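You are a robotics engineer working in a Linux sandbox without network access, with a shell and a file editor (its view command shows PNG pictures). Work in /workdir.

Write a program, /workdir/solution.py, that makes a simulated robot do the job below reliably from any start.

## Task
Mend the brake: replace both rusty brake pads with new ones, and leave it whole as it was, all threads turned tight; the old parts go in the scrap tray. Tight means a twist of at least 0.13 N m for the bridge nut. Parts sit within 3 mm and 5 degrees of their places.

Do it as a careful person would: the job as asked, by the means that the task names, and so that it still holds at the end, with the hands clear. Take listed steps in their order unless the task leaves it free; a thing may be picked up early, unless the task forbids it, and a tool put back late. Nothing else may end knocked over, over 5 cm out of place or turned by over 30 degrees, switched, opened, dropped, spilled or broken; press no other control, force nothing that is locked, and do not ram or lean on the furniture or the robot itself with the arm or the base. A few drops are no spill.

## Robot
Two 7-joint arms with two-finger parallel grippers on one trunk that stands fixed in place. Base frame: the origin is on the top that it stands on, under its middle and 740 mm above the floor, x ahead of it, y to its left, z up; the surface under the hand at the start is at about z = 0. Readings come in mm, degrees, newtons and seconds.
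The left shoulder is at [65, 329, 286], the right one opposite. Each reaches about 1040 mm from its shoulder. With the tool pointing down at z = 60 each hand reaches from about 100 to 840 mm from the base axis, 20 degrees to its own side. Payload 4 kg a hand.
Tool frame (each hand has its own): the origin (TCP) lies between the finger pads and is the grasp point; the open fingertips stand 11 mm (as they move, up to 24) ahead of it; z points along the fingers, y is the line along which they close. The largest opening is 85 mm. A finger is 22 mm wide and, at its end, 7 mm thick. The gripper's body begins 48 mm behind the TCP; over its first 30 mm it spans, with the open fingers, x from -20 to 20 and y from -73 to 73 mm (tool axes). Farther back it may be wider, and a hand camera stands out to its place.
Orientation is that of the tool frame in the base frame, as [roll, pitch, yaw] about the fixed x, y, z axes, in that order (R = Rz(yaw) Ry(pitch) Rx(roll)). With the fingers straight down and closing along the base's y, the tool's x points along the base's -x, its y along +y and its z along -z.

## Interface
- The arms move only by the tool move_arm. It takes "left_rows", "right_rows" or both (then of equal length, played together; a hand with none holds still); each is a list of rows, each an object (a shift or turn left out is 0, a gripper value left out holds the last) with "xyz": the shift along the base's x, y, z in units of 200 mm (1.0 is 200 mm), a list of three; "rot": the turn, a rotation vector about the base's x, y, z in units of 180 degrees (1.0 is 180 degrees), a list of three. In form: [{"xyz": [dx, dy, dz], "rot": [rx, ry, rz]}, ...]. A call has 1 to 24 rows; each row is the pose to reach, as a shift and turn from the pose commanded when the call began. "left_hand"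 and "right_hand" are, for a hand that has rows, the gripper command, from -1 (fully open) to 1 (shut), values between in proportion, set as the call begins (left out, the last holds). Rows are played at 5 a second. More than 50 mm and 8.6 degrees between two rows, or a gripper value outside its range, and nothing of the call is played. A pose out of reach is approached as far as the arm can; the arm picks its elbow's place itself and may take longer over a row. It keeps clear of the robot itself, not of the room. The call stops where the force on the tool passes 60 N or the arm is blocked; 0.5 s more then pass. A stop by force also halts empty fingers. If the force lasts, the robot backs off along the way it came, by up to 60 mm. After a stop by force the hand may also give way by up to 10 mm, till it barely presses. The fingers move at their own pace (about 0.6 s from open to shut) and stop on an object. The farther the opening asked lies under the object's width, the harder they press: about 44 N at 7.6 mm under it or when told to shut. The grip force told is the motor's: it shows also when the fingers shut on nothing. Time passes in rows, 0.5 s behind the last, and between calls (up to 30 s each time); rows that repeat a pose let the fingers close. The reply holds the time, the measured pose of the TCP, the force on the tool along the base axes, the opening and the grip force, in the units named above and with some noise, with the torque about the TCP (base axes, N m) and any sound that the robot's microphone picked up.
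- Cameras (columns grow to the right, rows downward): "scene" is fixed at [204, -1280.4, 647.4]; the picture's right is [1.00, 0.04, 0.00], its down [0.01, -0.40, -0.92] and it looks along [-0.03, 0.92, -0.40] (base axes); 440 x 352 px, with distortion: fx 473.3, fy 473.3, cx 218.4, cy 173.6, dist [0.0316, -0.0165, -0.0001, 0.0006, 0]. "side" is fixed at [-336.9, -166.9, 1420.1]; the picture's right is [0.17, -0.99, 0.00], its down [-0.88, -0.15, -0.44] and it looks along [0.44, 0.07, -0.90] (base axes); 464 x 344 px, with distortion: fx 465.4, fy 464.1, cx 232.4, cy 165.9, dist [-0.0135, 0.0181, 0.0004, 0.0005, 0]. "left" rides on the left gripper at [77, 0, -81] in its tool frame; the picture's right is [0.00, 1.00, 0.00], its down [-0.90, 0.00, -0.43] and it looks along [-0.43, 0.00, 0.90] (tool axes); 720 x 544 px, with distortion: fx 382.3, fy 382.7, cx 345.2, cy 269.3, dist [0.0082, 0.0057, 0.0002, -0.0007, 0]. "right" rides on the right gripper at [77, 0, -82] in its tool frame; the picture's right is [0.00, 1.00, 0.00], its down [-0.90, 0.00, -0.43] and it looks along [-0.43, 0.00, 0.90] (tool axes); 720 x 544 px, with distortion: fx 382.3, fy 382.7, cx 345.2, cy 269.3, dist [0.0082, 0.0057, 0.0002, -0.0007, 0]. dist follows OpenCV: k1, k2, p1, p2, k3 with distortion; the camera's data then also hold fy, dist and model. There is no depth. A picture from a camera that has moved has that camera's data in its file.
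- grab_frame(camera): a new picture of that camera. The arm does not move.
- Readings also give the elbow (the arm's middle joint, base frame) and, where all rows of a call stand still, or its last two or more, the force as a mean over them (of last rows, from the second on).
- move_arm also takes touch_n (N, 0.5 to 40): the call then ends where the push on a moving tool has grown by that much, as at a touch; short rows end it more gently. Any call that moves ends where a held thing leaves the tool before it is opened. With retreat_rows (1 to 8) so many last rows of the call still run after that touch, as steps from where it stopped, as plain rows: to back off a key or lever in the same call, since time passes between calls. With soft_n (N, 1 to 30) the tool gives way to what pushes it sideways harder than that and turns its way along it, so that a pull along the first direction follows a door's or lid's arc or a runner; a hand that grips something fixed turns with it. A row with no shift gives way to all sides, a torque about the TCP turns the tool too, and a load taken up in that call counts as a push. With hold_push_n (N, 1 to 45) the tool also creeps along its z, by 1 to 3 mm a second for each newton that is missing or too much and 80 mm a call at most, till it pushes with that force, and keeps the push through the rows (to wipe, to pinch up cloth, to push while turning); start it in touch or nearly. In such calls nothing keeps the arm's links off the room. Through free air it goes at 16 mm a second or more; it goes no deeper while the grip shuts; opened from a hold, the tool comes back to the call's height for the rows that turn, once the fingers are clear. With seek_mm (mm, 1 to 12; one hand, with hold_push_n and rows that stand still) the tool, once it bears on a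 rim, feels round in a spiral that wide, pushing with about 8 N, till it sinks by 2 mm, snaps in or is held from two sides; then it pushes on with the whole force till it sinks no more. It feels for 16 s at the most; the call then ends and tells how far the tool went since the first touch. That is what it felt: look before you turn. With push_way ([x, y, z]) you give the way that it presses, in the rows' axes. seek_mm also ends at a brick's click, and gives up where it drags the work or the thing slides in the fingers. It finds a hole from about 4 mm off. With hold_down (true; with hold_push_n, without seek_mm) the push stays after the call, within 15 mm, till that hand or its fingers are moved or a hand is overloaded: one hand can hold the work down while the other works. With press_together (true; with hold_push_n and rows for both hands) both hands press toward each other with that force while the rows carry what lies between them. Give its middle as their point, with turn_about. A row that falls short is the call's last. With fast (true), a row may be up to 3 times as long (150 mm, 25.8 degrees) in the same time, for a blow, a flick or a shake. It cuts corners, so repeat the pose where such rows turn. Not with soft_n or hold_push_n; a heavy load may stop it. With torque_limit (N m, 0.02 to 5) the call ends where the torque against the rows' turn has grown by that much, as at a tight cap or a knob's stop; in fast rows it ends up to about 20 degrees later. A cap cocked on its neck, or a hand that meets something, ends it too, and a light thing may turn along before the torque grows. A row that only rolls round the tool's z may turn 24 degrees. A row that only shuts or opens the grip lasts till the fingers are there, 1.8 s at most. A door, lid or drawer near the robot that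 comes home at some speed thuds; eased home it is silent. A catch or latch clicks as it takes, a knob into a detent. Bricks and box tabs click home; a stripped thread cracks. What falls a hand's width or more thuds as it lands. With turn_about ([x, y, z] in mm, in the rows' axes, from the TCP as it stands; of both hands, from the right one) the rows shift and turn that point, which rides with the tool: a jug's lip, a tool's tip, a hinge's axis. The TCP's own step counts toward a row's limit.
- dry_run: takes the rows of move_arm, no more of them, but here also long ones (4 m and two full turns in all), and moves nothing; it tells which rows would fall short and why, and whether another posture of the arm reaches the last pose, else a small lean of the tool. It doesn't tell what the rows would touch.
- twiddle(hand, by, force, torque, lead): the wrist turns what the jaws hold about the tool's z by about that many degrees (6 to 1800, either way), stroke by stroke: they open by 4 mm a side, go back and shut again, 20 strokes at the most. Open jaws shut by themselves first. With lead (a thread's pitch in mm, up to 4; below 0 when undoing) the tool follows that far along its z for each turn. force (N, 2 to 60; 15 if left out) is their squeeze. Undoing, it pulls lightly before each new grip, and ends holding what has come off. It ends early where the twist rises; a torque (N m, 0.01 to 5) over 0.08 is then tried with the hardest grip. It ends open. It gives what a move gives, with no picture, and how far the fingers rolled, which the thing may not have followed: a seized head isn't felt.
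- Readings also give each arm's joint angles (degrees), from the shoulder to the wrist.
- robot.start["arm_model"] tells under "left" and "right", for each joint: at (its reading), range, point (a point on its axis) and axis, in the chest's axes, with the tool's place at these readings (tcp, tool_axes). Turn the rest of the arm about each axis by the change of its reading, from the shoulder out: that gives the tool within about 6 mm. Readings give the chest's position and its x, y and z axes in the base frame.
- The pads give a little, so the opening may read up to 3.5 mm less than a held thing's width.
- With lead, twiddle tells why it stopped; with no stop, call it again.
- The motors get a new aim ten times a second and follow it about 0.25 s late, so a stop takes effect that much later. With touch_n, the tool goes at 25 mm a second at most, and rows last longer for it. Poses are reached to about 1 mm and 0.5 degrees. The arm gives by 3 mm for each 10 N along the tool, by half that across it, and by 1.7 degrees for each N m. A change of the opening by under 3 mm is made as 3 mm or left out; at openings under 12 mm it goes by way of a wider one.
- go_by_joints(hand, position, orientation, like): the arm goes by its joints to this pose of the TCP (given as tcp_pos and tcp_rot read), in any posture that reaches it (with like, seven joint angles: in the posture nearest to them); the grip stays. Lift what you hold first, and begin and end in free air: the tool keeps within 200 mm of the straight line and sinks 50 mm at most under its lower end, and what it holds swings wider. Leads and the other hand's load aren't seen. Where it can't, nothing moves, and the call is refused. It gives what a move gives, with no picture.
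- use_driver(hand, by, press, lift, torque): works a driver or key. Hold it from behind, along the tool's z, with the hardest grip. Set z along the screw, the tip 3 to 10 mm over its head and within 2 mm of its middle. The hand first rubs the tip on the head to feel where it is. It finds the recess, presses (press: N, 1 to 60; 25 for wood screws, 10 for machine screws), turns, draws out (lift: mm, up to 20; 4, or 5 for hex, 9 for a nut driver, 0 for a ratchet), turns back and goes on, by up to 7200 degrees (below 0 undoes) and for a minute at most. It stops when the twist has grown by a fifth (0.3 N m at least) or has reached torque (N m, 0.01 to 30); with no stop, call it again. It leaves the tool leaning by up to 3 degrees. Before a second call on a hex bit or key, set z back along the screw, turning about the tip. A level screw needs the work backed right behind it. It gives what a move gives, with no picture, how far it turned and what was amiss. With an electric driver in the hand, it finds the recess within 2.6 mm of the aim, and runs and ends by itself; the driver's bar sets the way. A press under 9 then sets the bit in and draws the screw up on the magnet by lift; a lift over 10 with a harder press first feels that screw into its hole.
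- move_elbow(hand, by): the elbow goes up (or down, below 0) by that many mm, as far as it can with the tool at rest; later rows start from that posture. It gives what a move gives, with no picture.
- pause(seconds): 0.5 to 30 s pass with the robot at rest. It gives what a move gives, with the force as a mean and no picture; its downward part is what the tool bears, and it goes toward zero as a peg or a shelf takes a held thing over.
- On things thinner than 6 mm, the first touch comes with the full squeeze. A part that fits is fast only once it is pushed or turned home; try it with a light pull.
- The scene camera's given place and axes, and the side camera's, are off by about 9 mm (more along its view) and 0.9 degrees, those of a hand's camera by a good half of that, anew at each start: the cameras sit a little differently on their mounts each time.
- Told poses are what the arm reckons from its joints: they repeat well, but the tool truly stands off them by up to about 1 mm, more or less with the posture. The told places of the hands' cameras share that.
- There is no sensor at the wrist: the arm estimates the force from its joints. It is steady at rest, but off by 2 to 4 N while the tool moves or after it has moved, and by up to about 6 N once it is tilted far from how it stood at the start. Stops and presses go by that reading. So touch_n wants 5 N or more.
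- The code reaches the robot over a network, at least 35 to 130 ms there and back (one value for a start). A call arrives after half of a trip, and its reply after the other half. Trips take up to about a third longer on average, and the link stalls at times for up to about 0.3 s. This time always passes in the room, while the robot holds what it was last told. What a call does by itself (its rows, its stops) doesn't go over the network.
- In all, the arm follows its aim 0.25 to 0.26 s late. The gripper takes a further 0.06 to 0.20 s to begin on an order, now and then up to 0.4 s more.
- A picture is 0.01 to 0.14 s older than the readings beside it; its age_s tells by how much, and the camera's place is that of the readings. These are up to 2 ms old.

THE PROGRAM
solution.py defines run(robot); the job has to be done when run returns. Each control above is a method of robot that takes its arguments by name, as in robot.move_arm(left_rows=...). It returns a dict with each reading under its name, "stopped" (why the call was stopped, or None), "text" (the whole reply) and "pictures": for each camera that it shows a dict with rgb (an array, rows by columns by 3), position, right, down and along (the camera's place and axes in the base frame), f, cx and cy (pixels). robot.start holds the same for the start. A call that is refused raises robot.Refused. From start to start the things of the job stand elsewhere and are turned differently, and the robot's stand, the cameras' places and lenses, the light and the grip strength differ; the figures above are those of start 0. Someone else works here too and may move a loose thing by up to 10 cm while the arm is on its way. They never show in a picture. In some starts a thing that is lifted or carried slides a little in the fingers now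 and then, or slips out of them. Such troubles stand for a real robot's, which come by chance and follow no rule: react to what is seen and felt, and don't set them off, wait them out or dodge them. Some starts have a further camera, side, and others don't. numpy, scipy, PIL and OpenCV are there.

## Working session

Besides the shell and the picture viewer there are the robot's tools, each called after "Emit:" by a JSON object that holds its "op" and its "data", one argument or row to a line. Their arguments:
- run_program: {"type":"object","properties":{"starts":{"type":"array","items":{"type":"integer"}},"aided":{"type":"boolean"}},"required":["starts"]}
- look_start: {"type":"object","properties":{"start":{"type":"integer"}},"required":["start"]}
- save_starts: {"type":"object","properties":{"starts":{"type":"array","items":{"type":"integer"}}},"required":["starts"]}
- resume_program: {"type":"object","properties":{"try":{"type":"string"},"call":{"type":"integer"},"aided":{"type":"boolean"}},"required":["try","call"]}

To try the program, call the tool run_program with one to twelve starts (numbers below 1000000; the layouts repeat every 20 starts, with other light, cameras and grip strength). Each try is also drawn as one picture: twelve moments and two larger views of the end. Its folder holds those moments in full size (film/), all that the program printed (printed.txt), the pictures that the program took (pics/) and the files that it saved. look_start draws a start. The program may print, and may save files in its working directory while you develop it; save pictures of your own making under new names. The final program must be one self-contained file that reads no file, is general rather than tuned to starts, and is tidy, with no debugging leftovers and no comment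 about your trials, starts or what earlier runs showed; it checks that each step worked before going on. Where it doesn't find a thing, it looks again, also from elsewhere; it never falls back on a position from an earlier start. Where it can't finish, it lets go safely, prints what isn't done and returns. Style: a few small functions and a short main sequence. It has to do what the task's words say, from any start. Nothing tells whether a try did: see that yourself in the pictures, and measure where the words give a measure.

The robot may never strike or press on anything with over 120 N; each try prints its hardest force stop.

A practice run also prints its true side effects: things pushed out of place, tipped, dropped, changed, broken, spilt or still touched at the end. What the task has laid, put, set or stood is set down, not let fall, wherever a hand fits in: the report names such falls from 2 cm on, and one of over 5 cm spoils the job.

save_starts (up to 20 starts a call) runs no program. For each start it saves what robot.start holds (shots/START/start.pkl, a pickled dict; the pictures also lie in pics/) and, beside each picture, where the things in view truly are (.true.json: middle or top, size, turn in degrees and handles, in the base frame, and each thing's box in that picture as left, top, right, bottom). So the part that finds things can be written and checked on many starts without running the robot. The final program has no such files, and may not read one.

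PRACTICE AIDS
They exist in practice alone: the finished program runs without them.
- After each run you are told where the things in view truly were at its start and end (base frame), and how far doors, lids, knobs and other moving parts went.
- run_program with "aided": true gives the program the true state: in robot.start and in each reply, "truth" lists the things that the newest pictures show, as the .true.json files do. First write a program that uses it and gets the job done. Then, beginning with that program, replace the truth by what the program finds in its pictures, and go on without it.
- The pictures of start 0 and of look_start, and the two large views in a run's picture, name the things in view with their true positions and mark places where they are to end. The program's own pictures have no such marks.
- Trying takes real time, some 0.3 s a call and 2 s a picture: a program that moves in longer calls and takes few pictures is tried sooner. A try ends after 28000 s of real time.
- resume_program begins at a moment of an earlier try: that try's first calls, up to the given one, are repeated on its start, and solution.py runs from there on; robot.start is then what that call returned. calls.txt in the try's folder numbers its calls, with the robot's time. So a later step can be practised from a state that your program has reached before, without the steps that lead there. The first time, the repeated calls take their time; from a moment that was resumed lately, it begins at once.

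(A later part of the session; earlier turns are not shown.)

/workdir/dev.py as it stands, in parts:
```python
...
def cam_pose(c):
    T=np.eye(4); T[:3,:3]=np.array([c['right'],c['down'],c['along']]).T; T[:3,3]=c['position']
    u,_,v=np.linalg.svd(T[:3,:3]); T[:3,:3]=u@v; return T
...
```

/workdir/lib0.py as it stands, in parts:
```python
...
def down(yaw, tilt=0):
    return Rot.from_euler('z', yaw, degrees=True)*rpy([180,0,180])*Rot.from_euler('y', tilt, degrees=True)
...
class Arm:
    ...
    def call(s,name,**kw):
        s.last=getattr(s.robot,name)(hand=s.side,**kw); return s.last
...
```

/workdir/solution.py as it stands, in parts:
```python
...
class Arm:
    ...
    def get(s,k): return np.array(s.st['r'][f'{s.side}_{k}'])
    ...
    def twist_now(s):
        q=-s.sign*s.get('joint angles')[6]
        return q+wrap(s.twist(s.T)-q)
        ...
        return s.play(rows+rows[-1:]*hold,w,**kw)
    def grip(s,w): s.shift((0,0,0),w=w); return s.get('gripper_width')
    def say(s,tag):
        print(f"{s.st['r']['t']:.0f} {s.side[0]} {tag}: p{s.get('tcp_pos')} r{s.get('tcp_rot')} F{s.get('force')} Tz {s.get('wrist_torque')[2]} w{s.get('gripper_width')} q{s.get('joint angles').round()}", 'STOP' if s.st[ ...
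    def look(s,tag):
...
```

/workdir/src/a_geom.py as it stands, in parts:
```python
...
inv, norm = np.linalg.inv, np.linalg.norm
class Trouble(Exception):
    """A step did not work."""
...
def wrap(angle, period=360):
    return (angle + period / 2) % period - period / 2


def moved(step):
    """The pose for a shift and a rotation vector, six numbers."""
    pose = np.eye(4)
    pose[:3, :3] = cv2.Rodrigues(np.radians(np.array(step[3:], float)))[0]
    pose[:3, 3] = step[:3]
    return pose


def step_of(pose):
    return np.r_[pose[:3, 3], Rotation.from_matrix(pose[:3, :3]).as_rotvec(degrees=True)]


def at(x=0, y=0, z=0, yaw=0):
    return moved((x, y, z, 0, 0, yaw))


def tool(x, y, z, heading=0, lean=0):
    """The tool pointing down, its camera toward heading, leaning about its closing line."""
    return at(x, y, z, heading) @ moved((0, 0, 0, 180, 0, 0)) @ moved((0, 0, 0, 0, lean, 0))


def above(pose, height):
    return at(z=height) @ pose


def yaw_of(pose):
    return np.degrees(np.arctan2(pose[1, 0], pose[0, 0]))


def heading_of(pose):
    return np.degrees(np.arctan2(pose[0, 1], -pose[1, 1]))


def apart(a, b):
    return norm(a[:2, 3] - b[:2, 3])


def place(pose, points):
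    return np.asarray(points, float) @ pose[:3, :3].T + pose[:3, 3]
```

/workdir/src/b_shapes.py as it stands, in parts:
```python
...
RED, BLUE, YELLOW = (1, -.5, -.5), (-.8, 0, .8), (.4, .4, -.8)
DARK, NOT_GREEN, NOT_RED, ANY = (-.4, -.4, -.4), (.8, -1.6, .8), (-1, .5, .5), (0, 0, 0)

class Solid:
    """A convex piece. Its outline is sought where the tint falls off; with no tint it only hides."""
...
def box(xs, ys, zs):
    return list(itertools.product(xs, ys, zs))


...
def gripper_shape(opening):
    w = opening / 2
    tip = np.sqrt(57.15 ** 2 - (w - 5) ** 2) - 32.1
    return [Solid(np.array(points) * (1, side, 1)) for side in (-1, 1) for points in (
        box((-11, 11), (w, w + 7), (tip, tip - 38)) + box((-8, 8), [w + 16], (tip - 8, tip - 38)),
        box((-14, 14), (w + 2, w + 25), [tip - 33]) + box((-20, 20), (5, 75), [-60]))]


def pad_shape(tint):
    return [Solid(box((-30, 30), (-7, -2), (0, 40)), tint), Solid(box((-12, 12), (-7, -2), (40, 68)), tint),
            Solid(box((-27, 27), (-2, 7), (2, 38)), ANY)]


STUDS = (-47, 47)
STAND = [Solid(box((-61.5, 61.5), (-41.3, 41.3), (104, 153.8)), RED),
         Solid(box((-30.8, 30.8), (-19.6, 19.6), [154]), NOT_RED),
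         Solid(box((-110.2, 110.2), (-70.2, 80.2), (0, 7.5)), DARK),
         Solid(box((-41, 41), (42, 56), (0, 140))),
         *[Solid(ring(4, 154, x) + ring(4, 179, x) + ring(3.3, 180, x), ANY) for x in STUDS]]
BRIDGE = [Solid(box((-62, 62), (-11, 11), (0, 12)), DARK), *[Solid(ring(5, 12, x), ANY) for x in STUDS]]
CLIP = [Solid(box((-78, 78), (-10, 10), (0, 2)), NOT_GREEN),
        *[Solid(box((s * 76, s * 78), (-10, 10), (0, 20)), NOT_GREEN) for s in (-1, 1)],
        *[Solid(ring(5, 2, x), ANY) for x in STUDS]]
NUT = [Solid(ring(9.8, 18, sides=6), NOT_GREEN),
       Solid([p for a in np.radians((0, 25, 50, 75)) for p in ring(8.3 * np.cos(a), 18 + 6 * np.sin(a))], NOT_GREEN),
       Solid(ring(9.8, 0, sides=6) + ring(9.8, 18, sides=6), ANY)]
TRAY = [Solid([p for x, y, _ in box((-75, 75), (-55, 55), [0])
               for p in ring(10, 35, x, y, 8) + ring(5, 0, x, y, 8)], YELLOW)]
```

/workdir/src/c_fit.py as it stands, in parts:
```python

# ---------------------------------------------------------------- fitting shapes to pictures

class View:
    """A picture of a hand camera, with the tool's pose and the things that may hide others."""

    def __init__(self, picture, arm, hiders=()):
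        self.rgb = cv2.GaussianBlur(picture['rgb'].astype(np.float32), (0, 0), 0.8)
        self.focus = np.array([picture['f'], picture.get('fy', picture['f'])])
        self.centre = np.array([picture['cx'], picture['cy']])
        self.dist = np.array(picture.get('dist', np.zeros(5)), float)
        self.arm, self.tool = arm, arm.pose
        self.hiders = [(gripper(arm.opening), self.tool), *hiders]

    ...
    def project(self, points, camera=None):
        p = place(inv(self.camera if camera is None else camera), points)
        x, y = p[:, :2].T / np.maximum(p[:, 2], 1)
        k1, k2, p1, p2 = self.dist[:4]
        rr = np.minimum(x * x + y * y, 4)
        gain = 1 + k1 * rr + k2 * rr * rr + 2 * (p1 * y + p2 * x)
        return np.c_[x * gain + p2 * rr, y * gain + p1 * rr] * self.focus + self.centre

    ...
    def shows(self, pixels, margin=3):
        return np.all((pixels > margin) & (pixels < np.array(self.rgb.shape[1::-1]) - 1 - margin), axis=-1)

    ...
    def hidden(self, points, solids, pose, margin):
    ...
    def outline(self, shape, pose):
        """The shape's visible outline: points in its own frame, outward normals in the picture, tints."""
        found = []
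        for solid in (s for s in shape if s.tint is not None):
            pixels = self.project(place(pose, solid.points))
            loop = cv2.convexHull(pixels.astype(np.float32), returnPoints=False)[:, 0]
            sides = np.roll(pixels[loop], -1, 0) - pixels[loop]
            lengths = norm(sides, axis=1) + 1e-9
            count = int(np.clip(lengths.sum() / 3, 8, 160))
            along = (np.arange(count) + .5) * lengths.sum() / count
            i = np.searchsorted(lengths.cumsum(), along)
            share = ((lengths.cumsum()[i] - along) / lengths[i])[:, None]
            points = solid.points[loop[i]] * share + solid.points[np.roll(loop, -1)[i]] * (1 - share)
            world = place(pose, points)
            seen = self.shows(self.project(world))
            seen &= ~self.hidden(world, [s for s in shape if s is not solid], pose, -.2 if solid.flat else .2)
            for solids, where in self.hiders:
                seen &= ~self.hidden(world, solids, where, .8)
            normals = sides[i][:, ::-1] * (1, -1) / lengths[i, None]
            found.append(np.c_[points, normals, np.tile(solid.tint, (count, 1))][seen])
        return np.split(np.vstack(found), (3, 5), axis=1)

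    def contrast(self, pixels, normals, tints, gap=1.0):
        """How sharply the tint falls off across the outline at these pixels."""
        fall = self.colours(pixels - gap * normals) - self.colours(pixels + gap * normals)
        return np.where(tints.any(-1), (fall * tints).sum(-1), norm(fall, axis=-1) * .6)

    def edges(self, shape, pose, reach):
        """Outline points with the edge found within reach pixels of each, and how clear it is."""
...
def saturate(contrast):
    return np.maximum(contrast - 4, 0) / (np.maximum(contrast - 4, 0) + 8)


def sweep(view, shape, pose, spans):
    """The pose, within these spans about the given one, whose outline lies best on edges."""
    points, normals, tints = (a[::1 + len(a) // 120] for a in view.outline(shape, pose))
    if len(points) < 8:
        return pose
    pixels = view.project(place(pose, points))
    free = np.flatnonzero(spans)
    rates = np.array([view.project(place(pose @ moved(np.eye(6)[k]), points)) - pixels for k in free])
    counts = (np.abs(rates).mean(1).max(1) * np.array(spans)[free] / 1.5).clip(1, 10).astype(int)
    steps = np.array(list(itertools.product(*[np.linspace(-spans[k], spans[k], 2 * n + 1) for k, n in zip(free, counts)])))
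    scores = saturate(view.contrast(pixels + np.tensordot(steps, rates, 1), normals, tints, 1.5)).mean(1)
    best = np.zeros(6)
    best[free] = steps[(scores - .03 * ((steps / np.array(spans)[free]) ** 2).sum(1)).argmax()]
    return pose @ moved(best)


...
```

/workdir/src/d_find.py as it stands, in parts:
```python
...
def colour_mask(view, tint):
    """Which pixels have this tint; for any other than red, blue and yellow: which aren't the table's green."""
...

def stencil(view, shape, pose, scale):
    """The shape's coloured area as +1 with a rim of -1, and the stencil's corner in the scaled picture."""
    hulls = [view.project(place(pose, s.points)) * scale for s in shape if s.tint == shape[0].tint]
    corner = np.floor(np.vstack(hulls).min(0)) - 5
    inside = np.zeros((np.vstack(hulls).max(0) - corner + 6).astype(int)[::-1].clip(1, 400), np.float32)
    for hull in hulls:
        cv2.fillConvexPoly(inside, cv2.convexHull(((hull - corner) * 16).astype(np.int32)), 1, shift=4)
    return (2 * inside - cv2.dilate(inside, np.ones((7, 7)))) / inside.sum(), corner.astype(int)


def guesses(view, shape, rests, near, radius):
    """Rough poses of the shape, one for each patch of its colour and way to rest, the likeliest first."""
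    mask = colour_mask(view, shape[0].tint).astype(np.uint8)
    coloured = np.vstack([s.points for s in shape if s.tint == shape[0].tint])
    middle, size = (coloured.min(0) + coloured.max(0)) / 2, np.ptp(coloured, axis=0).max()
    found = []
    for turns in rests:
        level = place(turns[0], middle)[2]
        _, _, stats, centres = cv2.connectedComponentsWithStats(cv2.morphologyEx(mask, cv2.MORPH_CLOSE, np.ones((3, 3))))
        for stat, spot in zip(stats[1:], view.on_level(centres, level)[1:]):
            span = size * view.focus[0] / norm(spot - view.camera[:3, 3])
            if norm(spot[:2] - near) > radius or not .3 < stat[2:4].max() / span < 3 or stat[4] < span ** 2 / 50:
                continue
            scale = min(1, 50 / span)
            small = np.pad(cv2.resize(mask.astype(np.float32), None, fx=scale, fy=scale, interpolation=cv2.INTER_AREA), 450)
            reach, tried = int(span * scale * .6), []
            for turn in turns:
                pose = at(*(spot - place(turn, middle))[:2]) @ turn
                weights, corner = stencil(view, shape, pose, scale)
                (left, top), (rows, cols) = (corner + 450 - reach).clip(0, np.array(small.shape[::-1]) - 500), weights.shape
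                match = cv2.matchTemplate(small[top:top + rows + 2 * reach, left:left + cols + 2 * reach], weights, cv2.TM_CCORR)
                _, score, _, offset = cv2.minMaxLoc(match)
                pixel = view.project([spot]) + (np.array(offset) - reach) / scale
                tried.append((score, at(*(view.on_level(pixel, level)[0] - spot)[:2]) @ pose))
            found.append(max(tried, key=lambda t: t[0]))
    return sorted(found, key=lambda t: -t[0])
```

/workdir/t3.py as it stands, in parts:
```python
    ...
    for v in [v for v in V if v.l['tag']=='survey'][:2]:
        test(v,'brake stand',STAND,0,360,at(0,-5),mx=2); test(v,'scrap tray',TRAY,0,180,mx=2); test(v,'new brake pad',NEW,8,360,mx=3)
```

```bash
cd /workdir && python3 - <<'E'
import re
s=open('src/a_geom.py').read()
s=s.replace('''def above(pose, height):''','''def nudged(pose, frame, step):
    """The pose after a step that is given in another frame's axes."""
    return frame @ moved(step) @ inv(frame) @ pose


def above(pose, height):''')
open('src/a_geom.py','w').write(s)
s=open('src/c_fit.py').read()
s=s.replace('''    def __init__(self, picture, arm, hiders=()):''','''    def __init__(self, picture, arm):''')
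s=s.replace('''        self.hiders = [(gripper(arm.opening), self.tool), *hiders]''','''        self.hiders = [(gripper_shape(arm.opening), self.tool)]''')
s=s.replace('''            for solids, where in self.hiders:
                seen &= ~self.hidden(world, solids, where, .8)''','''            nearer = world + (self.camera[:3, 3] - world) * .015
            for solids, where in self.hiders:
                seen &= ~self.hidden(nearer, solids, where, .8)''')
i=s.index('def sweep')
s=s[:i]+'''def sweep(view, shape, pose, frame, spans):
    """The pose, within these spans of the frame's axes, whose outline lies best on edges."""
    points, normals, tints = (a[::1 + len(a) // 120] for a in view.outline(shape, pose))
    if len(points) < 8:
        return pose
    pixels, spans = view.project(place(pose, points)), np.array(spans)
    free = np.flatnonzero(spans)
    rates = np.array([view.project(place(nudged(pose, frame, np.eye(6)[k]), points)) - pixels for k in free])
    counts = (np.abs(rates).mean(1).max(1) * spans[free] / 1.5).clip(1, 8).astype(int)
    steps = np.array(list(itertools.product(*[np.linspace(-1, 1, 2 * n + 1) for n in counts])))
    scores = saturate(view.contrast(pixels + np.tensordot(steps * spans[free], rates, 1), normals, tints, 1.5))
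    best = np.zeros(6)
    best[free] = steps[(scores.mean(1) - .03 * (steps ** 2).sum(1)).argmax()]
    return nudged(pose, frame, best * spans)


def fit(views, shape, pose, frame, spread, mount_spread=(0,) * 6, starts=None):
    """Refine a pose, and the camera's mount if asked; give it with the share of the outline that lies on edges."""
    arm = views[0].arm
    scale, origin, mount = np.r_[spread, mount_spread], pose, arm.mount
    free, state = np.flatnonzero(scale), np.zeros(12)

    def misses(state):
        where, camera = nudged(origin, frame, state[:6]), mount @ moved(state[6:])
        return np.concatenate([((view.project(place(where, points), view.tool @ camera) - edge) * normals).sum(1)
                               for view, (points, normals, edge, _) in zip(views, matches)])

    for reach in (4, 4, 3, 2):
        matches = [view.edges(shape, start, reach) for view, start in zip(views, starts or [pose] * len(views))]
        clear = np.concatenate([match[3] for match in matches])
        if len(clear) < 12:
            return pose, 0.
        miss, change = misses(state), np.zeros(len(free))
        rates = np.array([(misses(state + .05 * np.eye(12)[k]) - miss) / .05 for k in free]).T
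        for width in np.geomspace(40 if starts else reach, reach / 4, 7):
            weighted = rates.T * clear / (1 + ((miss + rates @ change) / width) ** 2) ** 2 / 4
            change = -np.linalg.solve(weighted @ rates + np.diag(scale[free] ** -2.),
                                      weighted @ miss + state[free] / scale[free] ** 2)
        state[free] += change
        pose, arm.mount, starts = nudged(origin, frame, state[:6]), mount @ moved(state[6:]), None
    return pose, np.sum((np.abs(misses(state)) < 1) & (clear > .3)) / (len(clear) + 10)
'''
open('src/c_fit.py','w').write(s)
s=open('src/b_shapes.py').read()
s=s.replace("CLIP = [Solid(box((-78, 78), (-10, 10), (0, 2)), NOT_GREEN)","CLIP = [Solid(box((-78, 78), (-10, 10), (0, 2)), ANY)").replace("(0, 20)), NOT_GREEN)","(0, 20)), ANY)")
s=s.replace("sides=6), NOT_GREEN)","sides=6), ANY)").replace("np.sin(a))], NOT_GREEN)","np.sin(a))], ANY)").replace("DARK, NOT_GREEN, NOT_RED, ANY = (-.4, -.4, -.4), (.8, -1.6, .8), ","DARK, NOT_RED, ANY = (-.4, -.4, -.4), ")
s+='''

def grip(x, y, floor, heading, lean=0):
    """The tool's pose on a part, with the lowest corner of its fingers at the height floor."""
    slant = np.radians(abs(lean))
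    return tool(x, y, floor + 11 * (np.cos(slant) + np.sin(slant)), heading, lean) @ at(z=-13)


class Part:
    """A thing of the job. It lies on the table (no holder), sits on the stand, or rides in a hand."""

    def __init__(self, name, shape, coloured, period, grips=(), width=0, opening=0, floor=0):
        self.name, self.shape, self.coloured, self.period = name, shape, shape[:coloured], period
        self.grips, self.width, self.opening, self.floor = grips, width, opening, floor
        self.holder, self.offset = None, None

    @property
    def pose(self):
        return self.offset if self.holder is None else self.holder.pose @ self.offset

    def put(self, pose, holder=None):
        self.holder, self.offset = holder, pose if holder is None else inv(holder.pose) @ pose

    def turns(self, pose):
        """All poses in which the part looks as it does in this one."""
        return [pose @ at(yaw=yaw) for yaw in range(0, 360, self.period)]


def make_nut():
    return Part('bridge nut', NUT, 2, 60, [grip(0, 0, 4, h) for h in range(30, 360, 60)], 17, 27)


def make_pad(name, tint, coloured, floor):
    grips = [grip(0, -4.5, 47, h, lean) for h in (0, 180) for lean in (0, -15, 15, -30, 30)]
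    return Part(name, pad_shape(tint), coloured, 360, grips, 5, 18, floor)
'''
open('src/b_shapes.py','w').write(s)
s=open('src/d_find.py').read()
s=s.replace('''def stencil(view, shape, pose, scale):
    """The shape's coloured area as +1 with a rim of -1, and the stencil's corner in the scaled picture."""
    hulls = [view.project(place(pose, s.points)) * scale for s in shape if s.tint == shape[0].tint]''','''def stencil(view, solids, pose, scale):
    """The solids' area as +1 with a rim of -1, and the stencil's corner in the scaled picture."""
    hulls = [view.project(place(pose, s.points)) * scale for s in solids]''')
s=s.replace("def guesses(view, shape, rests, near, radius):","def guesses(view, solids, rests):").replace("Rough poses of the shape, one for each patch of its colour","Rough poses of the solids, one for each patch of their colour")
s=s.replace("colour_mask(view, shape[0].tint)","colour_mask(view, solids[0].tint)").replace("[s.points for s in shape if s.tint == shape[0].tint]","[s.points for s in solids]").replace("norm(spot[:2] - near) > radius or not","not").replace("stencil(view, shape, pose","stencil(view, solids, pose")
s=s.replace("    return sorted(found, key=lambda t: -t[0])","    return [pose for score, pose in sorted(found, key=lambda t: -t[0]) if score > .2]")
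open('src/d_find.py','w').write(s)
E
cat > src/e_arm.py <<'E'


# ---------------------------------------------------------------- moving an arm

PITCH, STROKE = 1.25, 240


class Arm:
    def __init__(self, robot, side, readings):
        self.robot, self.side, self.readings = robot, side, readings
        self.sign = 1 if side == 'left' else -1
        self.shoulder = np.add(readings['arm_model'][side]['point'][1], readings['chest position'])
        picture, camera = readings['pictures'][side], np.eye(4)
        camera[:3] = np.column_stack([picture[key] for key in ('right', 'down', 'along', 'position')])
        self.mount = inv(self.pose) @ moved(step_of(camera))
        self.calibrated, self.resting, self.load = False, False, None

    def read(self, name):
        return np.array(self.readings[f'{self.side}_{name}'], float)

    @property
    def pose(self):
        return moved(np.r_[self.read('tcp_pos'), Rotation.from_euler('xyz', self.read('tcp_rot'), True).as_rotvec(True)])

    @property
    def opening(self):
        return float(self.read('gripper_width'))

    def look(self):
        return View(self.robot.grab_frame(camera=self.side)['pictures'][self.side], self)

    def bearing(self, pose):
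        x, y = place(pose, (0, 0, -309))[:2] - self.shoulder[:2]
        return np.degrees(np.arctan2(y, x))

    def twist(self, pose):
        """How far the wrist is rolled from the middle of its range in this pose."""
        return wrap(heading_of(pose) - self.bearing(pose))

    def strain(self, pose):
        """How awkward a pose is for this arm; infinite where it is out of reach."""
        wrist, twist = place(pose, (0, 0, -309)) - self.shoulder, abs(self.twist(pose))
        if not 245 < norm(wrist) < 728 or norm(wrist[:2]) < 150:
            return np.inf
        return max(0, norm(wrist) - 690) + max(0, 270 - norm(wrist[:2])) + max(twist / 20, twist - 115)

    def path(self, goals, stride=48, swing=8.2):
        """Poses along straight lines through the goals, turning the way that the wrist has room for."""
        start, poses = self.pose, []
        rolled = -self.sign * self.read('joint angles')[6]
        twist = rolled + wrap(self.twist(start) - rolled)
        for goal in goals:
            turn = wrap(heading_of(goal) - heading_of(start))
            twist += turn - wrap(self.bearing(goal) - self.bearing(start))
            if abs(twist) > 185 and norm(goal[:3] - start[:3]) > 1 and (abs(turn) > 12 or apart(goal, start) > 60):
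                turn, twist = turn - 360 * np.sign(twist), twist - 360 * np.sign(twist)
            shift, lean = goal[:3, 3] - start[:3, 3], step_of(at(yaw=-turn) @ goal @ inv(start))[3:]
            count = int(max(norm(shift) / stride, np.hypot(turn, norm(lean)) / swing)) + 1
            for share in np.arange(1, count + 1) / count:
                poses.append(at(yaw=turn * share) @ moved(np.r_[0, 0, 0, lean * share]) @ start)
                poses[-1][:3, 3] = start[:3, 3] + shift * share
            start = goal
        return poses

    def steps_to(self, poses):
        here = self.pose
        return [np.r_[pose[:3, 3] - here[:3, 3], step_of(pose @ inv(here))[3:]] for pose in poses]

    def rows(self, steps):
        return {f'{self.side}_rows': [{'xyz': (s[:3] / 200).tolist(), 'rot': (s[3:] / 180).tolist()} for s in steps]}

    def play(self, steps, opening=None, **limits):
        """Play one call. Tells whether it was stopped; raises if the load is lost."""
        if opening is not None:
            limits[f'{self.side}_hand'] = float(np.clip(1 - 2 * opening / 85, -1, 1))
        self.readings.update(self.robot.move_arm(**self.rows(steps), **limits))
        stopped = self.readings['stopped']
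        if self.load and (self.opening < self.load.width / 2 or 'left the tool' in (stopped or '')):
            part, self.load = self.load, None
            part.put(part.pose)
            part.lost = True
            raise Trouble(f'the {part.name} slipped out of the fingers')
        return bool(stopped)

    def reaches(self, goals):
        rows = self.rows(self.steps_to(self.path(goals, 400, 60)))
        try:
            return 'every row is in reach' in self.robot.dry_run(**rows)['text']
        except self.robot.Refused:
            return False

    def go(self, *goals, opening=None):
        poses = self.path(goals)
        while poses:
            now, poses = poses[:21], poses[21:]
            stopped = self.play(self.steps_to(now), opening)
            miss = self.steps_to(now[-1:])[0]
            if stopped or norm(miss[:3]) > 4 or norm(miss[3:]) > 3:
                raise Trouble(f'the {self.side} arm did not get to {now[-1][:3, 3].round()}')

    def route(self, start, goal, hang):
        """Up, across over everything on the table, and down."""
        if apart(start, goal) < 15 and abs(wrap(heading_of(start) - heading_of(goal))) < 15:
            return [goal]
        height = 205 + hang
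        return [above(pose, height - pose[2, 3]) for pose in (start, goal) if pose[2, 3] < height - 2] + [goal]

    def travel(self, goal, opening=None):
        hang = self.pose[2, 3] - self.load.pose[2, 3] if self.load else 25
        self.go(*self.route(self.pose, goal, hang), opening=opening)

    def shift(self, rise=0., turn=0., stride=45, wait=0, hold=0, **options):
        """Move along and about the vertical, standing still for some rows before or after."""
        count = int(max(abs(rise) / stride, abs(turn) / 23.5)) + 1
        shares = [0] * wait + list(np.arange(1, count + 1) / count) + [1] * hold
        return self.play([share * np.array([0, 0, rise, 0, 0, turn]) for share in shares], **options)

    def feel_to(self, height, force, stride=4):
        """Move up or down to this height of the TCP, or till something stops it twice. Gives the way left."""
        for _ in range(5):
            before = self.pose[2, 3]
            stopped = self.shift(height - before, stride=max(stride, abs(height - before) / 23), touch_n=force)
            if not stopped or abs(self.pose[2, 3] - before) < 1:
                break
        return abs(height - self.pose[2, 3])

    def grip(self, opening):
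        self.shift(opening=opening)
        return self.opening

    def torque(self, count):
        """The mean torque about the vertical over some readings."""
        values = []
        for _ in range(count):
            self.readings.update(self.robot.pause(seconds=.5))
            values.append(self.read('wrist_torque')[2])
        return np.mean(values)

    def rise(self, height):
        if self.pose[2, 3] < height - 2:
            self.go(above(self.pose, height - self.pose[2, 3]))

    def fold(self, resting):
        """Swing the hand over its own shoulder, out of the other arm's way or back to the table."""
        way = [tool(x, self.sign * y, 460, self.sign * 40) for x, y in ((290, 220), (130, 400), (-150, 640))]
        if resting and not self.resting:
            self.rise(400)
            self.go(at(*way[0][:3, 3] - self.pose[:3, 3]) @ self.pose, *way)
        elif self.resting and not resting:
            self.go(*way[1::-1])
        self.resting = resting
E
cat > src/f_job.py <<'E'


# ---------------------------------------------------------------- the bench: seeing and handling its parts

LEVEL = (3, 3, .5, 0, 0, 4)
GOOD = .45


class Bench:
    def __init__(self, robot):
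        readings = dict(robot.start)
        self.arms = [Arm(robot, side, readings) for side in ('left', 'right')]
        self.arm = self.arms[0]
        self.stand, self.tray = Part('brake', STAND, 1, 360), Part('scrap tray', TRAY, 1, 180)
        self.nuts = [make_nut(), make_nut()]
        self.bridge = Part('bridge', BRIDGE, 1, 180, [grip(-27, 0, 2, 0), grip(27, 0, 2, 180)], 22, 34)
        self.clip = Part('clip', CLIP, 3, 180, [grip(-74, 0, 1.3, 0), grip(74, 0, 1.3, 180)], 20, 34)
        self.old_pads = [make_pad('rusty pad', ANY, 3, 0) for _ in range(2)]
        self.new_pads = [make_pad('new pad', BLUE, 2, 8) for _ in range(2)]
        self.parts = [self.stand, self.tray, self.bridge, self.clip, *self.nuts, *self.old_pads, *self.new_pads]

    # ------------------------------------------------------------ seeing

    def match(self, view, part, pose, spans=(5, 5, 0, 0, 0, 4), spread=LEVEL, frame=None):
        """Fit a part near a pose, allowing for the other parts that hide it."""
        view.hiders[1:] = [(p.shape, p.pose) for p in self.parts
                           if p is not part and p.offset is not None and not p.lost and p is not self.tray]
        frame = at(*pose[:3, 3], yaw_of(pose)) if frame is None else frame
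        return fit([view], part.shape, sweep(view, part.shape, pose, frame, spans), frame, spread)

    def track(self, view, part):
        """Update the pose of a part from a view, if it still lies about where it did."""
        if part.holder is self.stand and not self.track(view, self.stand):
            return False
        if part.period == 60:
            spread = (.01, .01, .5, 0, 0, 20) if part.holder else (3, 3, .3, 0, 0, 20)
            pose, quality = self.match(view, part, part.pose, (0, 0, 0, 0, 0, 30) if part.holder else (4, 4, 0, 0, 0, 30), spread)
        else:
            pose, quality = self.match(view, part, part.pose)
        part.lost = quality < GOOD
        if not part.lost:
            part.put(pose, part.holder)
        return not part.lost

    def search(self, view, part):
        """Look for a part all over a view; its twin does not count."""
        twins = [p.pose for p in self.parts if p.name == part.name and p is not part and p.offset is not None and not p.lost]
        rests = [[at(z=part.floor, yaw=yaw) for yaw in range(0, part.period, 10)]]
        found = []
        for guess in guesses(view, part.coloured, rests)[:4]:
            middle = part.coloured[0].points.mean(0)
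            for pose in (guess, guess @ at(*2 * middle[:2], 0, 180))[:1 + (part.period == 360)]:
                pose, quality = self.match(view, part, pose, (5, 5, 0, 0, 0, 8), (3, 3, .5 if self.arm.calibrated else 5, 0, 0, 5))
                if all(apart(pose, twin) > 14 for twin in twins):
                    found.append((quality, pose))
        quality, pose = max(found, key=lambda f: f[0], default=(0, None))
        if quality > .35:
            part.put(pose)
            part.lost = False
        return quality > .35

    def look_down(self, point, height, heading=None):
        """A view from over a point of the table, or from as near to it as the arm gets with ease."""
        arm = self.arm
        out = point[:2] - arm.shoulder[:2]
        x, y = arm.shoulder[:2] + out * np.clip(norm(out), 270, 650 - max(0, height - 200) / 2) / norm(out)
        if heading is None:
            heading = min((yaw_of(self.stand.pose) + h for h in (0, 180)), key=lambda h: abs(arm.twist(tool(x, y, height, h))))
        arm.travel(tool(x, y, height, heading), None if arm.load else 85)
        return arm.look()

    def locate(self, part):
        """Find a part: where it was last, else from higher up, else from other places over the table."""
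        centre = self.stand.pose
        places = [(place(centre, (x, y, 0)), 400) for x, y in ((170, 0), (-170, 80), (0, 0), (250, -60), (-250, 200))]
        if part is self.tray:
            places.insert(0, places.pop(1))
        if part.offset is not None:
            places = [(part.pose[:3, 3], 280), (part.pose[:3, 3], 400)] + places
        for point, height in places:
            view = self.look_down(point, height)
            if part.offset is not None and self.track(view, part):
                return
            if self.search(view, part) and self.track(self.look_down(part.pose[:3, 3], 280), part):
                return
        raise Trouble(f'the {part.name} is nowhere to be seen')

    def find_brake(self):
        arm = self.arm
        arm.rise(400)
        arm.go(at(*(np.array([290, 60, 450]) - arm.pose[:3, 3])) @ arm.pose)
        for x, y, heading in ((290, 20, 0), (260, 0, -90), (250, -150, -45), (280, 180, -45)):
            arm.travel(tool(x, y, 450, heading), 85)
            if self.search(arm.look(), self.stand):
                for part, seat in ((self.clip, CLIP_SEAT), (self.bridge, BRIDGE_SEAT),
                                   *zip(self.nuts, NUT_SEATS), *zip(self.old_pads, PAD_SEATS)):
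                    part.put(self.stand.pose @ seat, self.stand)
                return
        raise Trouble('the brake is nowhere to be seen')

    def calibrate(self):
        """Learn how the hand's camera sits on its mount, from views of the brake all round."""
        arm, stand = self.arm, self.stand
        views, starts = [], []
        spots = [stand.pose @ at(yaw=h) @ tool(-25, 0, 275) for h in range(0, 360, 90)]
        spots = sorted(sorted(spots, key=arm.strain)[:3], key=arm.twist, reverse=arm.twist(arm.pose) > 0)
        for spot in [above(spots[0], 110)] + spots:
            arm.travel(spot, 85)
            view = arm.look()
            view.hiders[1:] = [(p.shape, p.pose) for p in self.parts if p.holder is stand]
            rough = sweep(view, STAND, stand.pose, stand.pose, (16, 16, 0, 0, 0, 0))
            views.append(view)
            starts.append(self.match(view, stand, rough, (4, 4, 0, 0, 0, 2), (5, 5, 6, 1, 1, 2), above(stand.pose, 154))[0])
        flat, told = at(*stand.pose[:2, 3], 0, yaw_of(stand.pose)), arm.mount
        pose, quality = fit(views, STAND, flat, flat, (20, 20, 0, 0, 0, 5), (5, 5, 6, 1, 1, 1), starts)
        if quality < .6:
            arm.mount = told
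            raise Trouble(f'the views of the {arm.side} camera do not agree')
        stand.put(pose)
        arm.calibrated = True

    def use(self, arm):
        """Make this the working arm, the other resting."""
        for other in self.arms:
            if other is not arm:
                other.fold(True)
        arm.fold(False)
        self.arm = arm
        if self.stand.offset is None:
            self.find_brake()
        if not arm.calibrated:
            self.calibrate()

    def free_spots(self, part):
        """Places behind the brake where the part can be set down with room for the hand, the best first."""
        view = self.look_down(place(self.stand.pose, (-120, 150, 0)), 420)
        grid = np.mgrid[-450:150:5, 0:500:5, 0:1].reshape(3, -1).T
        pixels = view.project(place(self.stand.pose, grid))
        cols, rows = np.where(view.shows(pixels)[:, None], pixels, 0).astype(int).T
        taken = ((colour_mask(view, ANY)[rows, cols]) | ~view.shows(pixels)).reshape(120, 100).astype(np.uint8)
        _, labels, stats, _ = cv2.connectedComponentsWithStats(taken)
        low, tall = (5 * cv2.distanceTransform((~mask).astype(np.uint8), cv2.DIST_L2, 5)
                     for mask in (taken > 0, (taken > 0) & (stats[labels, 4] > 200)))
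        half = int(part.shape[0].points[:, 0].max() / 5)
        spots = []
        for i, j in itertools.product(range(20, 90, 2), range(20, 64, 2)):
            along = slice(i - half, i + half + 1)
            room = 3 * min(low[along, j].min(), 50) + min(tall[along, j].min(), 100)
            spots.append((room - .05 * norm(grid[100 * i + j]), self.stand.pose @ at(*grid[100 * i + j])))
        return [pose for _, pose in sorted(spots, key=lambda s: -s[0])[:4]]

    # ------------------------------------------------------------ handling

    def choose(self, part, goals, grips=None):
        """The grip and goal that strain least among those that an arm can carry out; that arm is put to work."""
        def cost(arm, hold, goal):
            lean = np.degrees(np.arccos(min(1, -(part.pose @ hold)[2, 2])))
            return arm.strain(part.pose @ hold) + arm.strain(goal @ hold) + lean + 40 * (arm is not self.arm)

        ranked = [(arm, sorted(((cost(arm, hold, goal), hold, goal) for hold in grips or part.grips for goal in goals),
                               key=lambda option: option[0])) for arm in self.arms]
        for arm, options in sorted(ranked, key=lambda r: r[1][0][0]):
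            for _, hold, goal in (option for option in options[:12] if option[0] < np.inf):
                self.use(arm)
                start, end = part.pose @ hold, goal @ hold
                if arm.reaches(arm.route(arm.pose, start, 25) + arm.route(start, end, hold[2, 3])):
                    return hold, goal
        raise Trouble(f'no arm reaches the {part.name}')

    def take(self, part, hold):
        """Come down on a part, looking again on the way, and shut the fingers on it."""
        arm = self.arm
        for height in (110, 40):
            arm.travel(above(part.pose @ hold, height), part.opening)
            if not self.track(arm.look(), part):
                raise Trouble(f'the {part.name} is not where it was')
        goal = part.pose @ hold
        arm.go(above(goal, 30))
        if arm.feel_to(goal[2, 3], 10, 5) > 2:
            raise Trouble(f'the fingers met something at the {part.name}')
        arm.go(goal)
        if abs(arm.grip(0) - part.width + .2) > 1.2:
            raise Trouble(f'the fingers did not shut squarely on the {part.name}')

    def lift(self, part, height):
        arm = self.arm
        part.put(part.pose, arm)
        arm.load = part
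        if arm.feel_to(arm.pose[2, 3] + height, 15, 5) > 3:
            raise Trouble(f'the {part.name} does not come free')

    def release(self, part, holder=None):
        arm = self.arm
        arm.load = None
        part.put(part.pose, holder)
        arm.grip(part.opening)
        arm.shift(50)

    def set_down(self, part, goal):
        arm = self.arm
        target = goal @ inv(part.offset)
        arm.travel(above(target, 45))
        arm.go(above(target, 10))
        arm.feel_to(target[2, 3] - 6, 5)
        if arm.pose[2, 3] > target[2, 3] + 8:
            raise Trouble(f'something is in the way of the {part.name}')
        self.release(part)
        part.put(goal)

    def aim(self, part, seat, height):
        """Hold a part straight over its seat, going by how both lie in the picture."""
        arm = self.arm
        for gap in (12, 4):
            arm.travel(above(self.stand.pose @ seat @ inv(part.offset), height + gap))
            view = arm.look()
            if not self.track(view, self.stand):
                raise Trouble('the brake is not where it was')
            pose, quality = self.match(view, part, part.pose, (4, 0, 4, 0, 4, 0), (2, .3, 2, .3, 3, .3), arm.pose)
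            if quality > GOOD and part.period != 60:
                part.put(pose, arm)
        for _ in range(2):
            arm.go(above(self.stand.pose @ seat @ inv(part.offset), height + 3))

    def insert(self, part, seat, depth):
        """Lower a held part by this depth into its seat on the brake."""
        arm = self.arm
        for _ in range(3):
            self.aim(part, seat, depth)
            home = (self.stand.pose @ seat @ inv(part.offset))[2, 3]
            arm.feel_to(home - 4, 6)
            if arm.pose[2, 3] > home + 2.5:
                arm.shift(hold=2, hold_push_n=8, seek_mm=3)
                arm.feel_to(home - 4, 6)
            if arm.pose[2, 3] < home + 2.5:
                return
            arm.feel_to(home + depth + 12, 15)
        raise Trouble(f'the {part.name} does not go into its seat')

    def recover(self):
        """After a trouble: let go of what isn't carried, and get clear."""
        arm = self.arm
        if not arm.load:
            arm.grip(max(arm.opening, 14) + 8)
        arm.feel_to(max(arm.pose[2, 3], 280), 20, 10)


# ---------------------------------------------------------------- the nuts

def comes_away(arm):
    """Whether the nut in the fingers follows a light pull."""
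    arm.shift(hold=2)
    before = arm.read('force')[2]
    arm.shift(3.5, hold=2)
    free = before - arm.read('force')[2] < 4.5
    arm.shift(-3.5)
    return free


def regrip(arm, nut, turn):
    arm.shift(turn=turn, wait=4, opening=nut.opening)
    if arm.grip(0) < nut.width - 2:
        raise Trouble('the nut is gone from between the fingers')


def unscrew(arm, nut):
    for turned in range(STROKE, 14 * STROKE, STROKE):
        if arm.shift(PITCH * STROKE / 360, STROKE):
            raise Trouble('the nut does not turn')
        if turned > 2200 and comes_away(arm):
            return
        regrip(arm, nut, -STROKE)
    raise Trouble('the nut does not come off')


def tighten(arm, nut):
    """Turn on in small steps till the wrist feels well over the twist asked for."""
    arm.grip(nut.opening)
    idle = arm.torque(4)
    arm.grip(0)
    for _ in range(8):
        arm.shift(turn=-3)
        if arm.torque(1) - idle > .25 and arm.torque(3) - idle > .3:
            return True
    return False


def screw_on(arm, nut):
    start = heading_of(arm.pose)
    arm.shift(-1)
    for stroke in range(14):
        if arm.shift(-PITCH * STROKE / 360, -STROKE, torque_limit=.3) and tighten(arm, nut):
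            if stroke < 7:
                raise Trouble('the nut jams before it is home')
            return
        if stroke == 1 and comes_away(arm):
            raise Trouble('the nut does not take the thread')
        regrip(arm, nut, 60 * min(5, round((start - heading_of(arm.pose) + 30) % 360 / 60 - .5)))
    raise Trouble('the nut does not come tight')


# ---------------------------------------------------------------- the job

NUT_SEATS = [at(x, 0, 168) for x in STUDS]
PAD_SEATS = [at(0, -12, 111), at(0, 12, 111, 180)]
CLIP_SEAT, BRIDGE_SEAT = at(z=154), at(z=156)


def take_off(bench, part, goals, depth):
    if part.lost:
        bench.locate(part)
    hold, goal = bench.choose(part, goals())
    bench.take(part, hold)
    bench.lift(part, depth + 12)
    bench.set_down(part, goal)


def remove_nut(bench, nut):
    spot = bench.free_spots(nut)[0]
    if nut.lost:
        bench.locate(nut)
    if nut.holder is None:
        return
    arm = bench.arm
    bench.take(nut, min(nut.grips, key=lambda hold: abs(arm.twist(nut.pose @ hold) + STROKE / 2)))
    unscrew(arm, nut)
    hold = min(nut.grips, key=lambda hold: norm(step_of(inv(nut.pose @ hold) @ arm.pose)[3:]))
    nut.put(arm.pose @ inv(hold))
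    bench.lift(nut, 15)
    bench.set_down(nut, min(nut.turns(spot), key=lambda goal: abs(arm.twist(goal @ hold) - 30)))


def park(bench, part):
    take_off(bench, part, lambda: [turn for spot in bench.free_spots(part) for turn in part.turns(spot)], 26)


def scrap(bench, pad):
    def goals():
        bench.locate(bench.tray)
        others = [p.pose for p in bench.old_pads if p is not pad]
        spots = [bench.tray.pose @ at(x, y, 4, yaw) for x in (-35, 35) for y in (-22, 22) for yaw in (0, 180)]
        return [spot for spot in spots if all(apart(spot, other) > 40 for other in others)]

    take_off(bench, pad, goals, 43)


def mount(bench, part, seat, depth):
    if part.offset is None or part.lost:
        bench.locate(part)
    if part.holder is not bench.stand:
        hold, goal = bench.choose(part, part.turns(bench.stand.pose @ seat))
        seat = min(part.turns(seat), key=lambda turn: norm(bench.stand.pose @ turn - goal))
        bench.take(part, hold)
        bench.lift(part, 25)
        bench.insert(part, seat, depth)
        bench.release(part, bench.stand)
        part.put(bench.stand.pose @ seat, bench.stand)
    if not bench.track(bench.arm.look(), part):
        raise Trouble(f'the {part.name} is not in its seat')


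def mount_nut(bench, nut, seat):
    if nut.lost:
        bench.locate(nut)
    arm, stud = bench.arm, bench.stand.pose @ seat
    hold = min(nut.grips, key=lambda hold: abs(arm.twist(nut.pose @ hold) - 30))
    bench.take(nut, hold)
    bench.lift(nut, 25)
    seat = seat @ at(z=7.5, yaw=arm.bearing(stud) + STROKE / 2 - heading_of(stud @ hold))
    bench.insert(nut, seat, 4.5)
    arm.load = None
    nut.put(nut.pose, bench.stand)
    screw_on(arm, nut)
    nut.put(at(*stud[:3, 3], yaw_of(arm.pose @ inv(hold))))
    bench.release(nut, bench.stand)


def attempt(bench, step, *args):
    for tries_left in range(3, -1, -1):
        try:
            return step(bench, *args)
        except Trouble as trouble:
            print(f'{trouble}')
            bench.recover()
            if bench.arm.load:
                part = bench.arm.load
                bench.set_down(part, bench.free_spots(part)[0])
            if not tries_left:
                raise


def run(robot):
    bench = Bench(robot)
    steps = [(Bench.use, bench.arms[0]),
             *[(remove_nut, nut) for nut in bench.nuts], (park, bench.bridge), (park, bench.clip),
             *[(scrap, pad) for pad in bench.old_pads],
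             *[(mount, pad, seat, 43) for pad, seat in zip(bench.new_pads, PAD_SEATS)],
             (Bench.use, bench.arms[0]),
             (mount, bench.clip, CLIP_SEAT, 26), (mount, bench.bridge, BRIDGE_SEAT, 24),
             *[(mount_nut, nut, seat) for nut, seat in zip(bench.nuts, NUT_SEATS)]]
    try:
        for step in steps:
            attempt(bench, *step)
        bench.look_down(bench.stand.pose[:3, 3], 300)
        print('done')
    except Trouble as trouble:
        print('not done:', trouble)
E
sed -i 's/        self.holder, self.offset = None, None/        self.holder, self.offset, self.lost = None, None, False/' src/b_shapes.py
cat > src/z_dev.py <<'E'


# ======== development logging only
import pickle as _pk, time as _tm, traceback as _tb
_LOG = dict(views=[], fits=[], events=[])
_ST = dict(truth=None, t=0, n=0)
_F = open('trace.txt', 'w')
_print = print
def _say(*a): _print(f"{_ST['t']:.0f} #{_ST['n']}", *a, file=_F, flush=True)
def print(*a):
    _say('**', *a); _print(f"{_ST['t']:.0f}", *a)
_NAMES = {'brake': 'brake stand', 'bridge': 'black caliper bridge', 'clip': 'pad retainer clip', 'rusty pad': 'rusty brake pad', 'new pad': 'new brake pad'}
def _err(part, pose):
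    L = [t for t in _ST['truth'] or [] if t['name'] == _NAMES.get(part.name, part.name)]
    if not L: return ''
    pts = np.vstack([s.points for s in part.shape]); c = place(pose, (pts.min(0) + pts.max(0)) / 2)
    t = min(L, key=lambda t: norm(np.array(t['centre']) - c))
    return f"err {np.round(c - t['centre'], 1)} {wrap(yaw_of(pose) - t['yaw'], part.period):.1f}" + (f" TILT {t['tilt']}" if t['tilt'] else '')
class _Rob:
    def __init__(s, r): s.r = r; s.start = r.start; s.Refused = r.Refused
    def __getattr__(s, k):
        def f(**kw):
            try: r = getattr(s.r, k)(**kw)
            except s.r.Refused as e:
                _say('REFUSED', k, e); raise
            _ST['n'] += 1
            if r.get('truth') is not None: _ST['truth'] = r['truth']
            if 't' in r: _ST['t'] = r['t']
            extra = [l for l in r['text'].split('\n') if not l.startswith(('left_', 'right_', 't:', 'chest', 'left j', 'right j')) and 'as was asked' not in l]
            if k != 'grab_frame' and extra and 'every row' not in extra[0]: _say('  !!', k, ' | '.join(extra)[:260])
            _LOG['events'].append(dict(n=_ST['n'], k=k, kw={a: (b if 'rows' not in a else (len(b), b[-1])) for a, b in kw.items()}, r={a: b for a, b in r.items() if a not in ('pictures', 'truth', 'text')}))
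            if k == 'grab_frame': _ST['pic'] = {a: b for a, b in r['pictures'][kw['camera']].items() if a != 'rgb'}
            return r
        return f
def _wrap(cls, name, after):
    old = getattr(cls, name)
    def new(*a, **k):
        r = old(*a, **k); after(r, *a, **k); return r
    setattr(cls, name, new)
def _look(v, arm):
    v.n = _ST['n']; _LOG['views'].append(dict(n=v.n, side=arm.side, T=arm.pose, w=arm.opening, mount=arm.mount, cam=_ST['pic'], truth=_ST['truth'], t=_ST['t'], tag=_ST.get('step')))
_wrap(Arm, 'look', _look)
def _match(r, b, view, part, pose, *a, **k):
    d = step_of(inv(pose) @ r[0])
    _say(f"  fit {part.name}{' HELD' if b.arm.load is part else ''} z{view.tool[2,3]:.0f} q{r[1]:.2f} d{np.round(d,1)}", _err(part, r[0]))
    _LOG['fits'].append(dict(n=view.n, name=part.name, held=b.arm.load is part, guess=pose, pose=r[0], q=r[1], a=a, k=k, hiders=[(p.name, p.pose) for p in b.parts if p is not part and p.offset is not None and not p.lost]))
_wrap(Bench, 'match', _match)
_wrap(Bench, 'calibrate', lambda r, b: _say('calibrated', b.arm.side, np.round(step_of(b.arm.mount), 2), _err(b.stand, b.stand.pose)))
_wrap(Bench, 'choose', lambda r, b, part, *a, **k: _say('choose', b.arm.side, part.name, np.round(step_of(r[0])), 'twist', round(b.arm.twist(part.pose @ r[0])), round(b.arm.twist(r[1] @ r[0])), 'goal', np.round((inv(b.stand.pose) @ r[1])[:3, 3])))
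_wrap(Bench, 'take', lambda r, b, part, *a: _say('took', part.name, b.arm.opening, b.arm.read('force')))
_wrap(Bench, 'insert', lambda r, b, part, *a: _say('inserted', part.name, round(part.pose[2, 3], 1), b.arm.read('force')))
_wrap(Bench, 'set_down', lambda r, b, part, *a: _say('set', part.name, np.round((inv(b.stand.pose) @ part.pose)[:3, 3])))
_wrap(Arm, 'torque', lambda r, a, n: _say('  torque', n, round(r, 2), round(heading_of(a.pose))))
_attempt, _run = attempt, run
def attempt(bench, step, *args):
    _ST['step'] = step.__name__ + ' ' + getattr(args[0], 'name', '') if args else step.__name__
    _say('=====', _ST['step'], f'cpu {_tm.process_time():.0f}'); return _attempt(bench, step, *args)
def run(robot):
    np.set_printoptions(suppress=True, linewidth=200)
    try: _run(_Rob(robot))
    except Exception: _say(_tb.format_exc()); _print(_tb.format_exc()[-600:])
    finally: _pk.dump(_LOG, open('log.pkl', 'wb'))
E
cat > build.sh <<'E'
cd /workdir; cat src/[a-f]_*.py > final.py; if [ "$1" = final ]; then cp final.py solution.py; else cat final.py src/z_dev.py > solution.py; fi; python3 -c "import ast;ast.parse(open('solution.py').read())"; wc -l solution.py
E
sh build.sh; python3 -m pyflakes final.py 2>&1 | head; grep -n "new brake pad\|slotted" runs/008_start6/printed.txt | head -3; tail -5 runs/008_start6/calls.txt
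```

```text
971 solution.py
python3.13: No module named pyflakes
154 299.1 s move_arm
155 299.2 s grab_frame
156 307.7 s move_arm
157 308.4 s move_arm
158 316.5 s move_arm
```

Emit:
{"op": "run_program", "data": {
  "starts": [0,6],
  "aided": true
}}

```text
start 0: the program ran to its end; ended at 77 s after 53 calls; force stops 0; side effects: none; picture: runs/010_start0/film.png
truly, at the start (base frame, mm): new brake pad middle [193.0, -154.0, 42.0], turned -68.0 degrees; new brake pad middle [245.0, -133.0, 42.0], turned -68.0 degrees; pad retainer clip middle [250.0, 50.0, 164.0], turned -90.0 degrees; black caliper bridge middle [250.0, 50.0, 162.0], turned -90.0 degrees; bridge nut middle [250.0, 97.0, 180.0], turned -90.0 degrees; bridge nut middle [250.0, 3.0, 180.0], turned -90.0 degrees; rusty brake pad middle [238.0, 50.0, 145.0], turned -90.0 degrees; rusty brake pad middle [262.0, 50.0, 145.0], turned 90.0 degrees; scrap top [260.0, 320.0, 4.0], turned -90.0 degrees; brake stand middle [255.0, 50.0, 90.0], turned -90.0 degrees; scrap tray middle [260.0, 320.0, 18.0], turned -90.0 degrees; slotted pad block middle [219.0, -143.0, 11.0], turned -68.0 degrees; black spin-on filter middle [600.0, 470.0, 41.0], turned -90.0 degrees
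truly, at the end (base frame, mm): new brake pad middle [193.0, -154.0, 42.0], turned -68.0 degrees; new brake pad middle [245.0, -133.0, 42.0], turned -68.0 degrees; pad retainer clip middle [250.0, 50.0, 164.0], turned -90.0 degrees; black caliper bridge middle [250.0, 50.0, 162.0], turned -90.0 degrees; bridge nut middle [250.0, 97.0, 180.0], turned -90.0 degrees; bridge nut middle [250.0, 3.0, 180.0], turned -90.0 degrees; rusty brake pad middle [238.0, 50.0, 145.0], turned -90.0 degrees; rusty brake pad middle [262.0, 50.0, 145.0], turned 90.0 degrees; scrap top [260.0, 320.0, 4.0], turned -90.0 degrees; brake stand middle [255.0, 50.0, 90.0], turned -90.0 degrees; scrap tray middle [260.0, 320.0, 18.0], turned -90.0 degrees; slotted pad block middle [219.0, -143.0, 11.0], turned -68.0 degrees
36 the bridge nut is not where it was
48 the bridge nut is not where it was
61 the bridge nut is not where it was
73 the bridge nut is not where it was
76 not done: the bridge nut is not where it was

start 6: the program ran to its end; ended at 195 s after 104 calls; force stops 0; side effects: none; picture: runs/010_start6/film.png
truly, at the start (base frame, mm): new brake pad middle [49.0, -226.0, 42.0], turned -84.0 degrees; new brake pad middle [105.0, -220.0, 42.0], turned -84.0 degrees; pad retainer clip middle [200.0, -50.0, 164.0], turned -90.0 degrees; black caliper bridge middle [200.0, -50.0, 162.0], turned -90.0 degrees; bridge nut middle [200.0, -3.0, 180.0], turned -90.0 degrees; bridge nut middle [200.0, -97.0, 180.0], turned -90.0 degrees; rusty brake pad middle [188.0, -50.0, 145.0], turned -90.0 degrees; rusty brake pad middle [212.0, -50.0, 145.0], turned 90.0 degrees; scrap top [210.0, 220.0, 4.0], turned -90.0 degrees; brake stand middle [205.0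, -50.0, 90.0], turned -90.0 degrees; brake leaflet middle [414.0, -434.0, 133.0], turned -96.0 degrees
truly, at the end (base frame, mm): new brake pad middle [49.0, -226.0, 42.0], turned -84.0 degrees; new brake pad middle [105.0, -220.0, 42.0], turned -84.0 degrees; pad retainer clip middle [199.0, -49.0, 164.0], turned -90.0 degrees; black caliper bridge middle [199.0, -49.0, 162.0], turned -90.0 degrees; bridge nut middle [382.0, 19.0, 12.0], turned 90.0 degrees; bridge nut middle [199.0, -96.0, 180.0], turned -90.0 degrees; rusty brake pad middle [188.0, -49.0, 145.0], turned -90.0 degrees; rusty brake pad middle [211.0, -49.0, 145.0], turned 90.0 degrees; scrap top [210.0, 220.0, 4.0], turned -90.0 degrees; brake stand middle [204.0, -49.0, 90.0], turned -90.0 degrees; slotted pad block middle [77.0, -223.0, 11.0], turned -84.0 degrees; scrap tray middle [210.0, 220.0, 18.0], turned -90.0 degrees
35 the bridge nut is not where it was
159 the bridge nut is not where it was
169 the bridge nut is not where it was
182 the bridge nut is not where it was
193 the bridge nut is not where it was
195 not done: the bridge nut is not where it was
```

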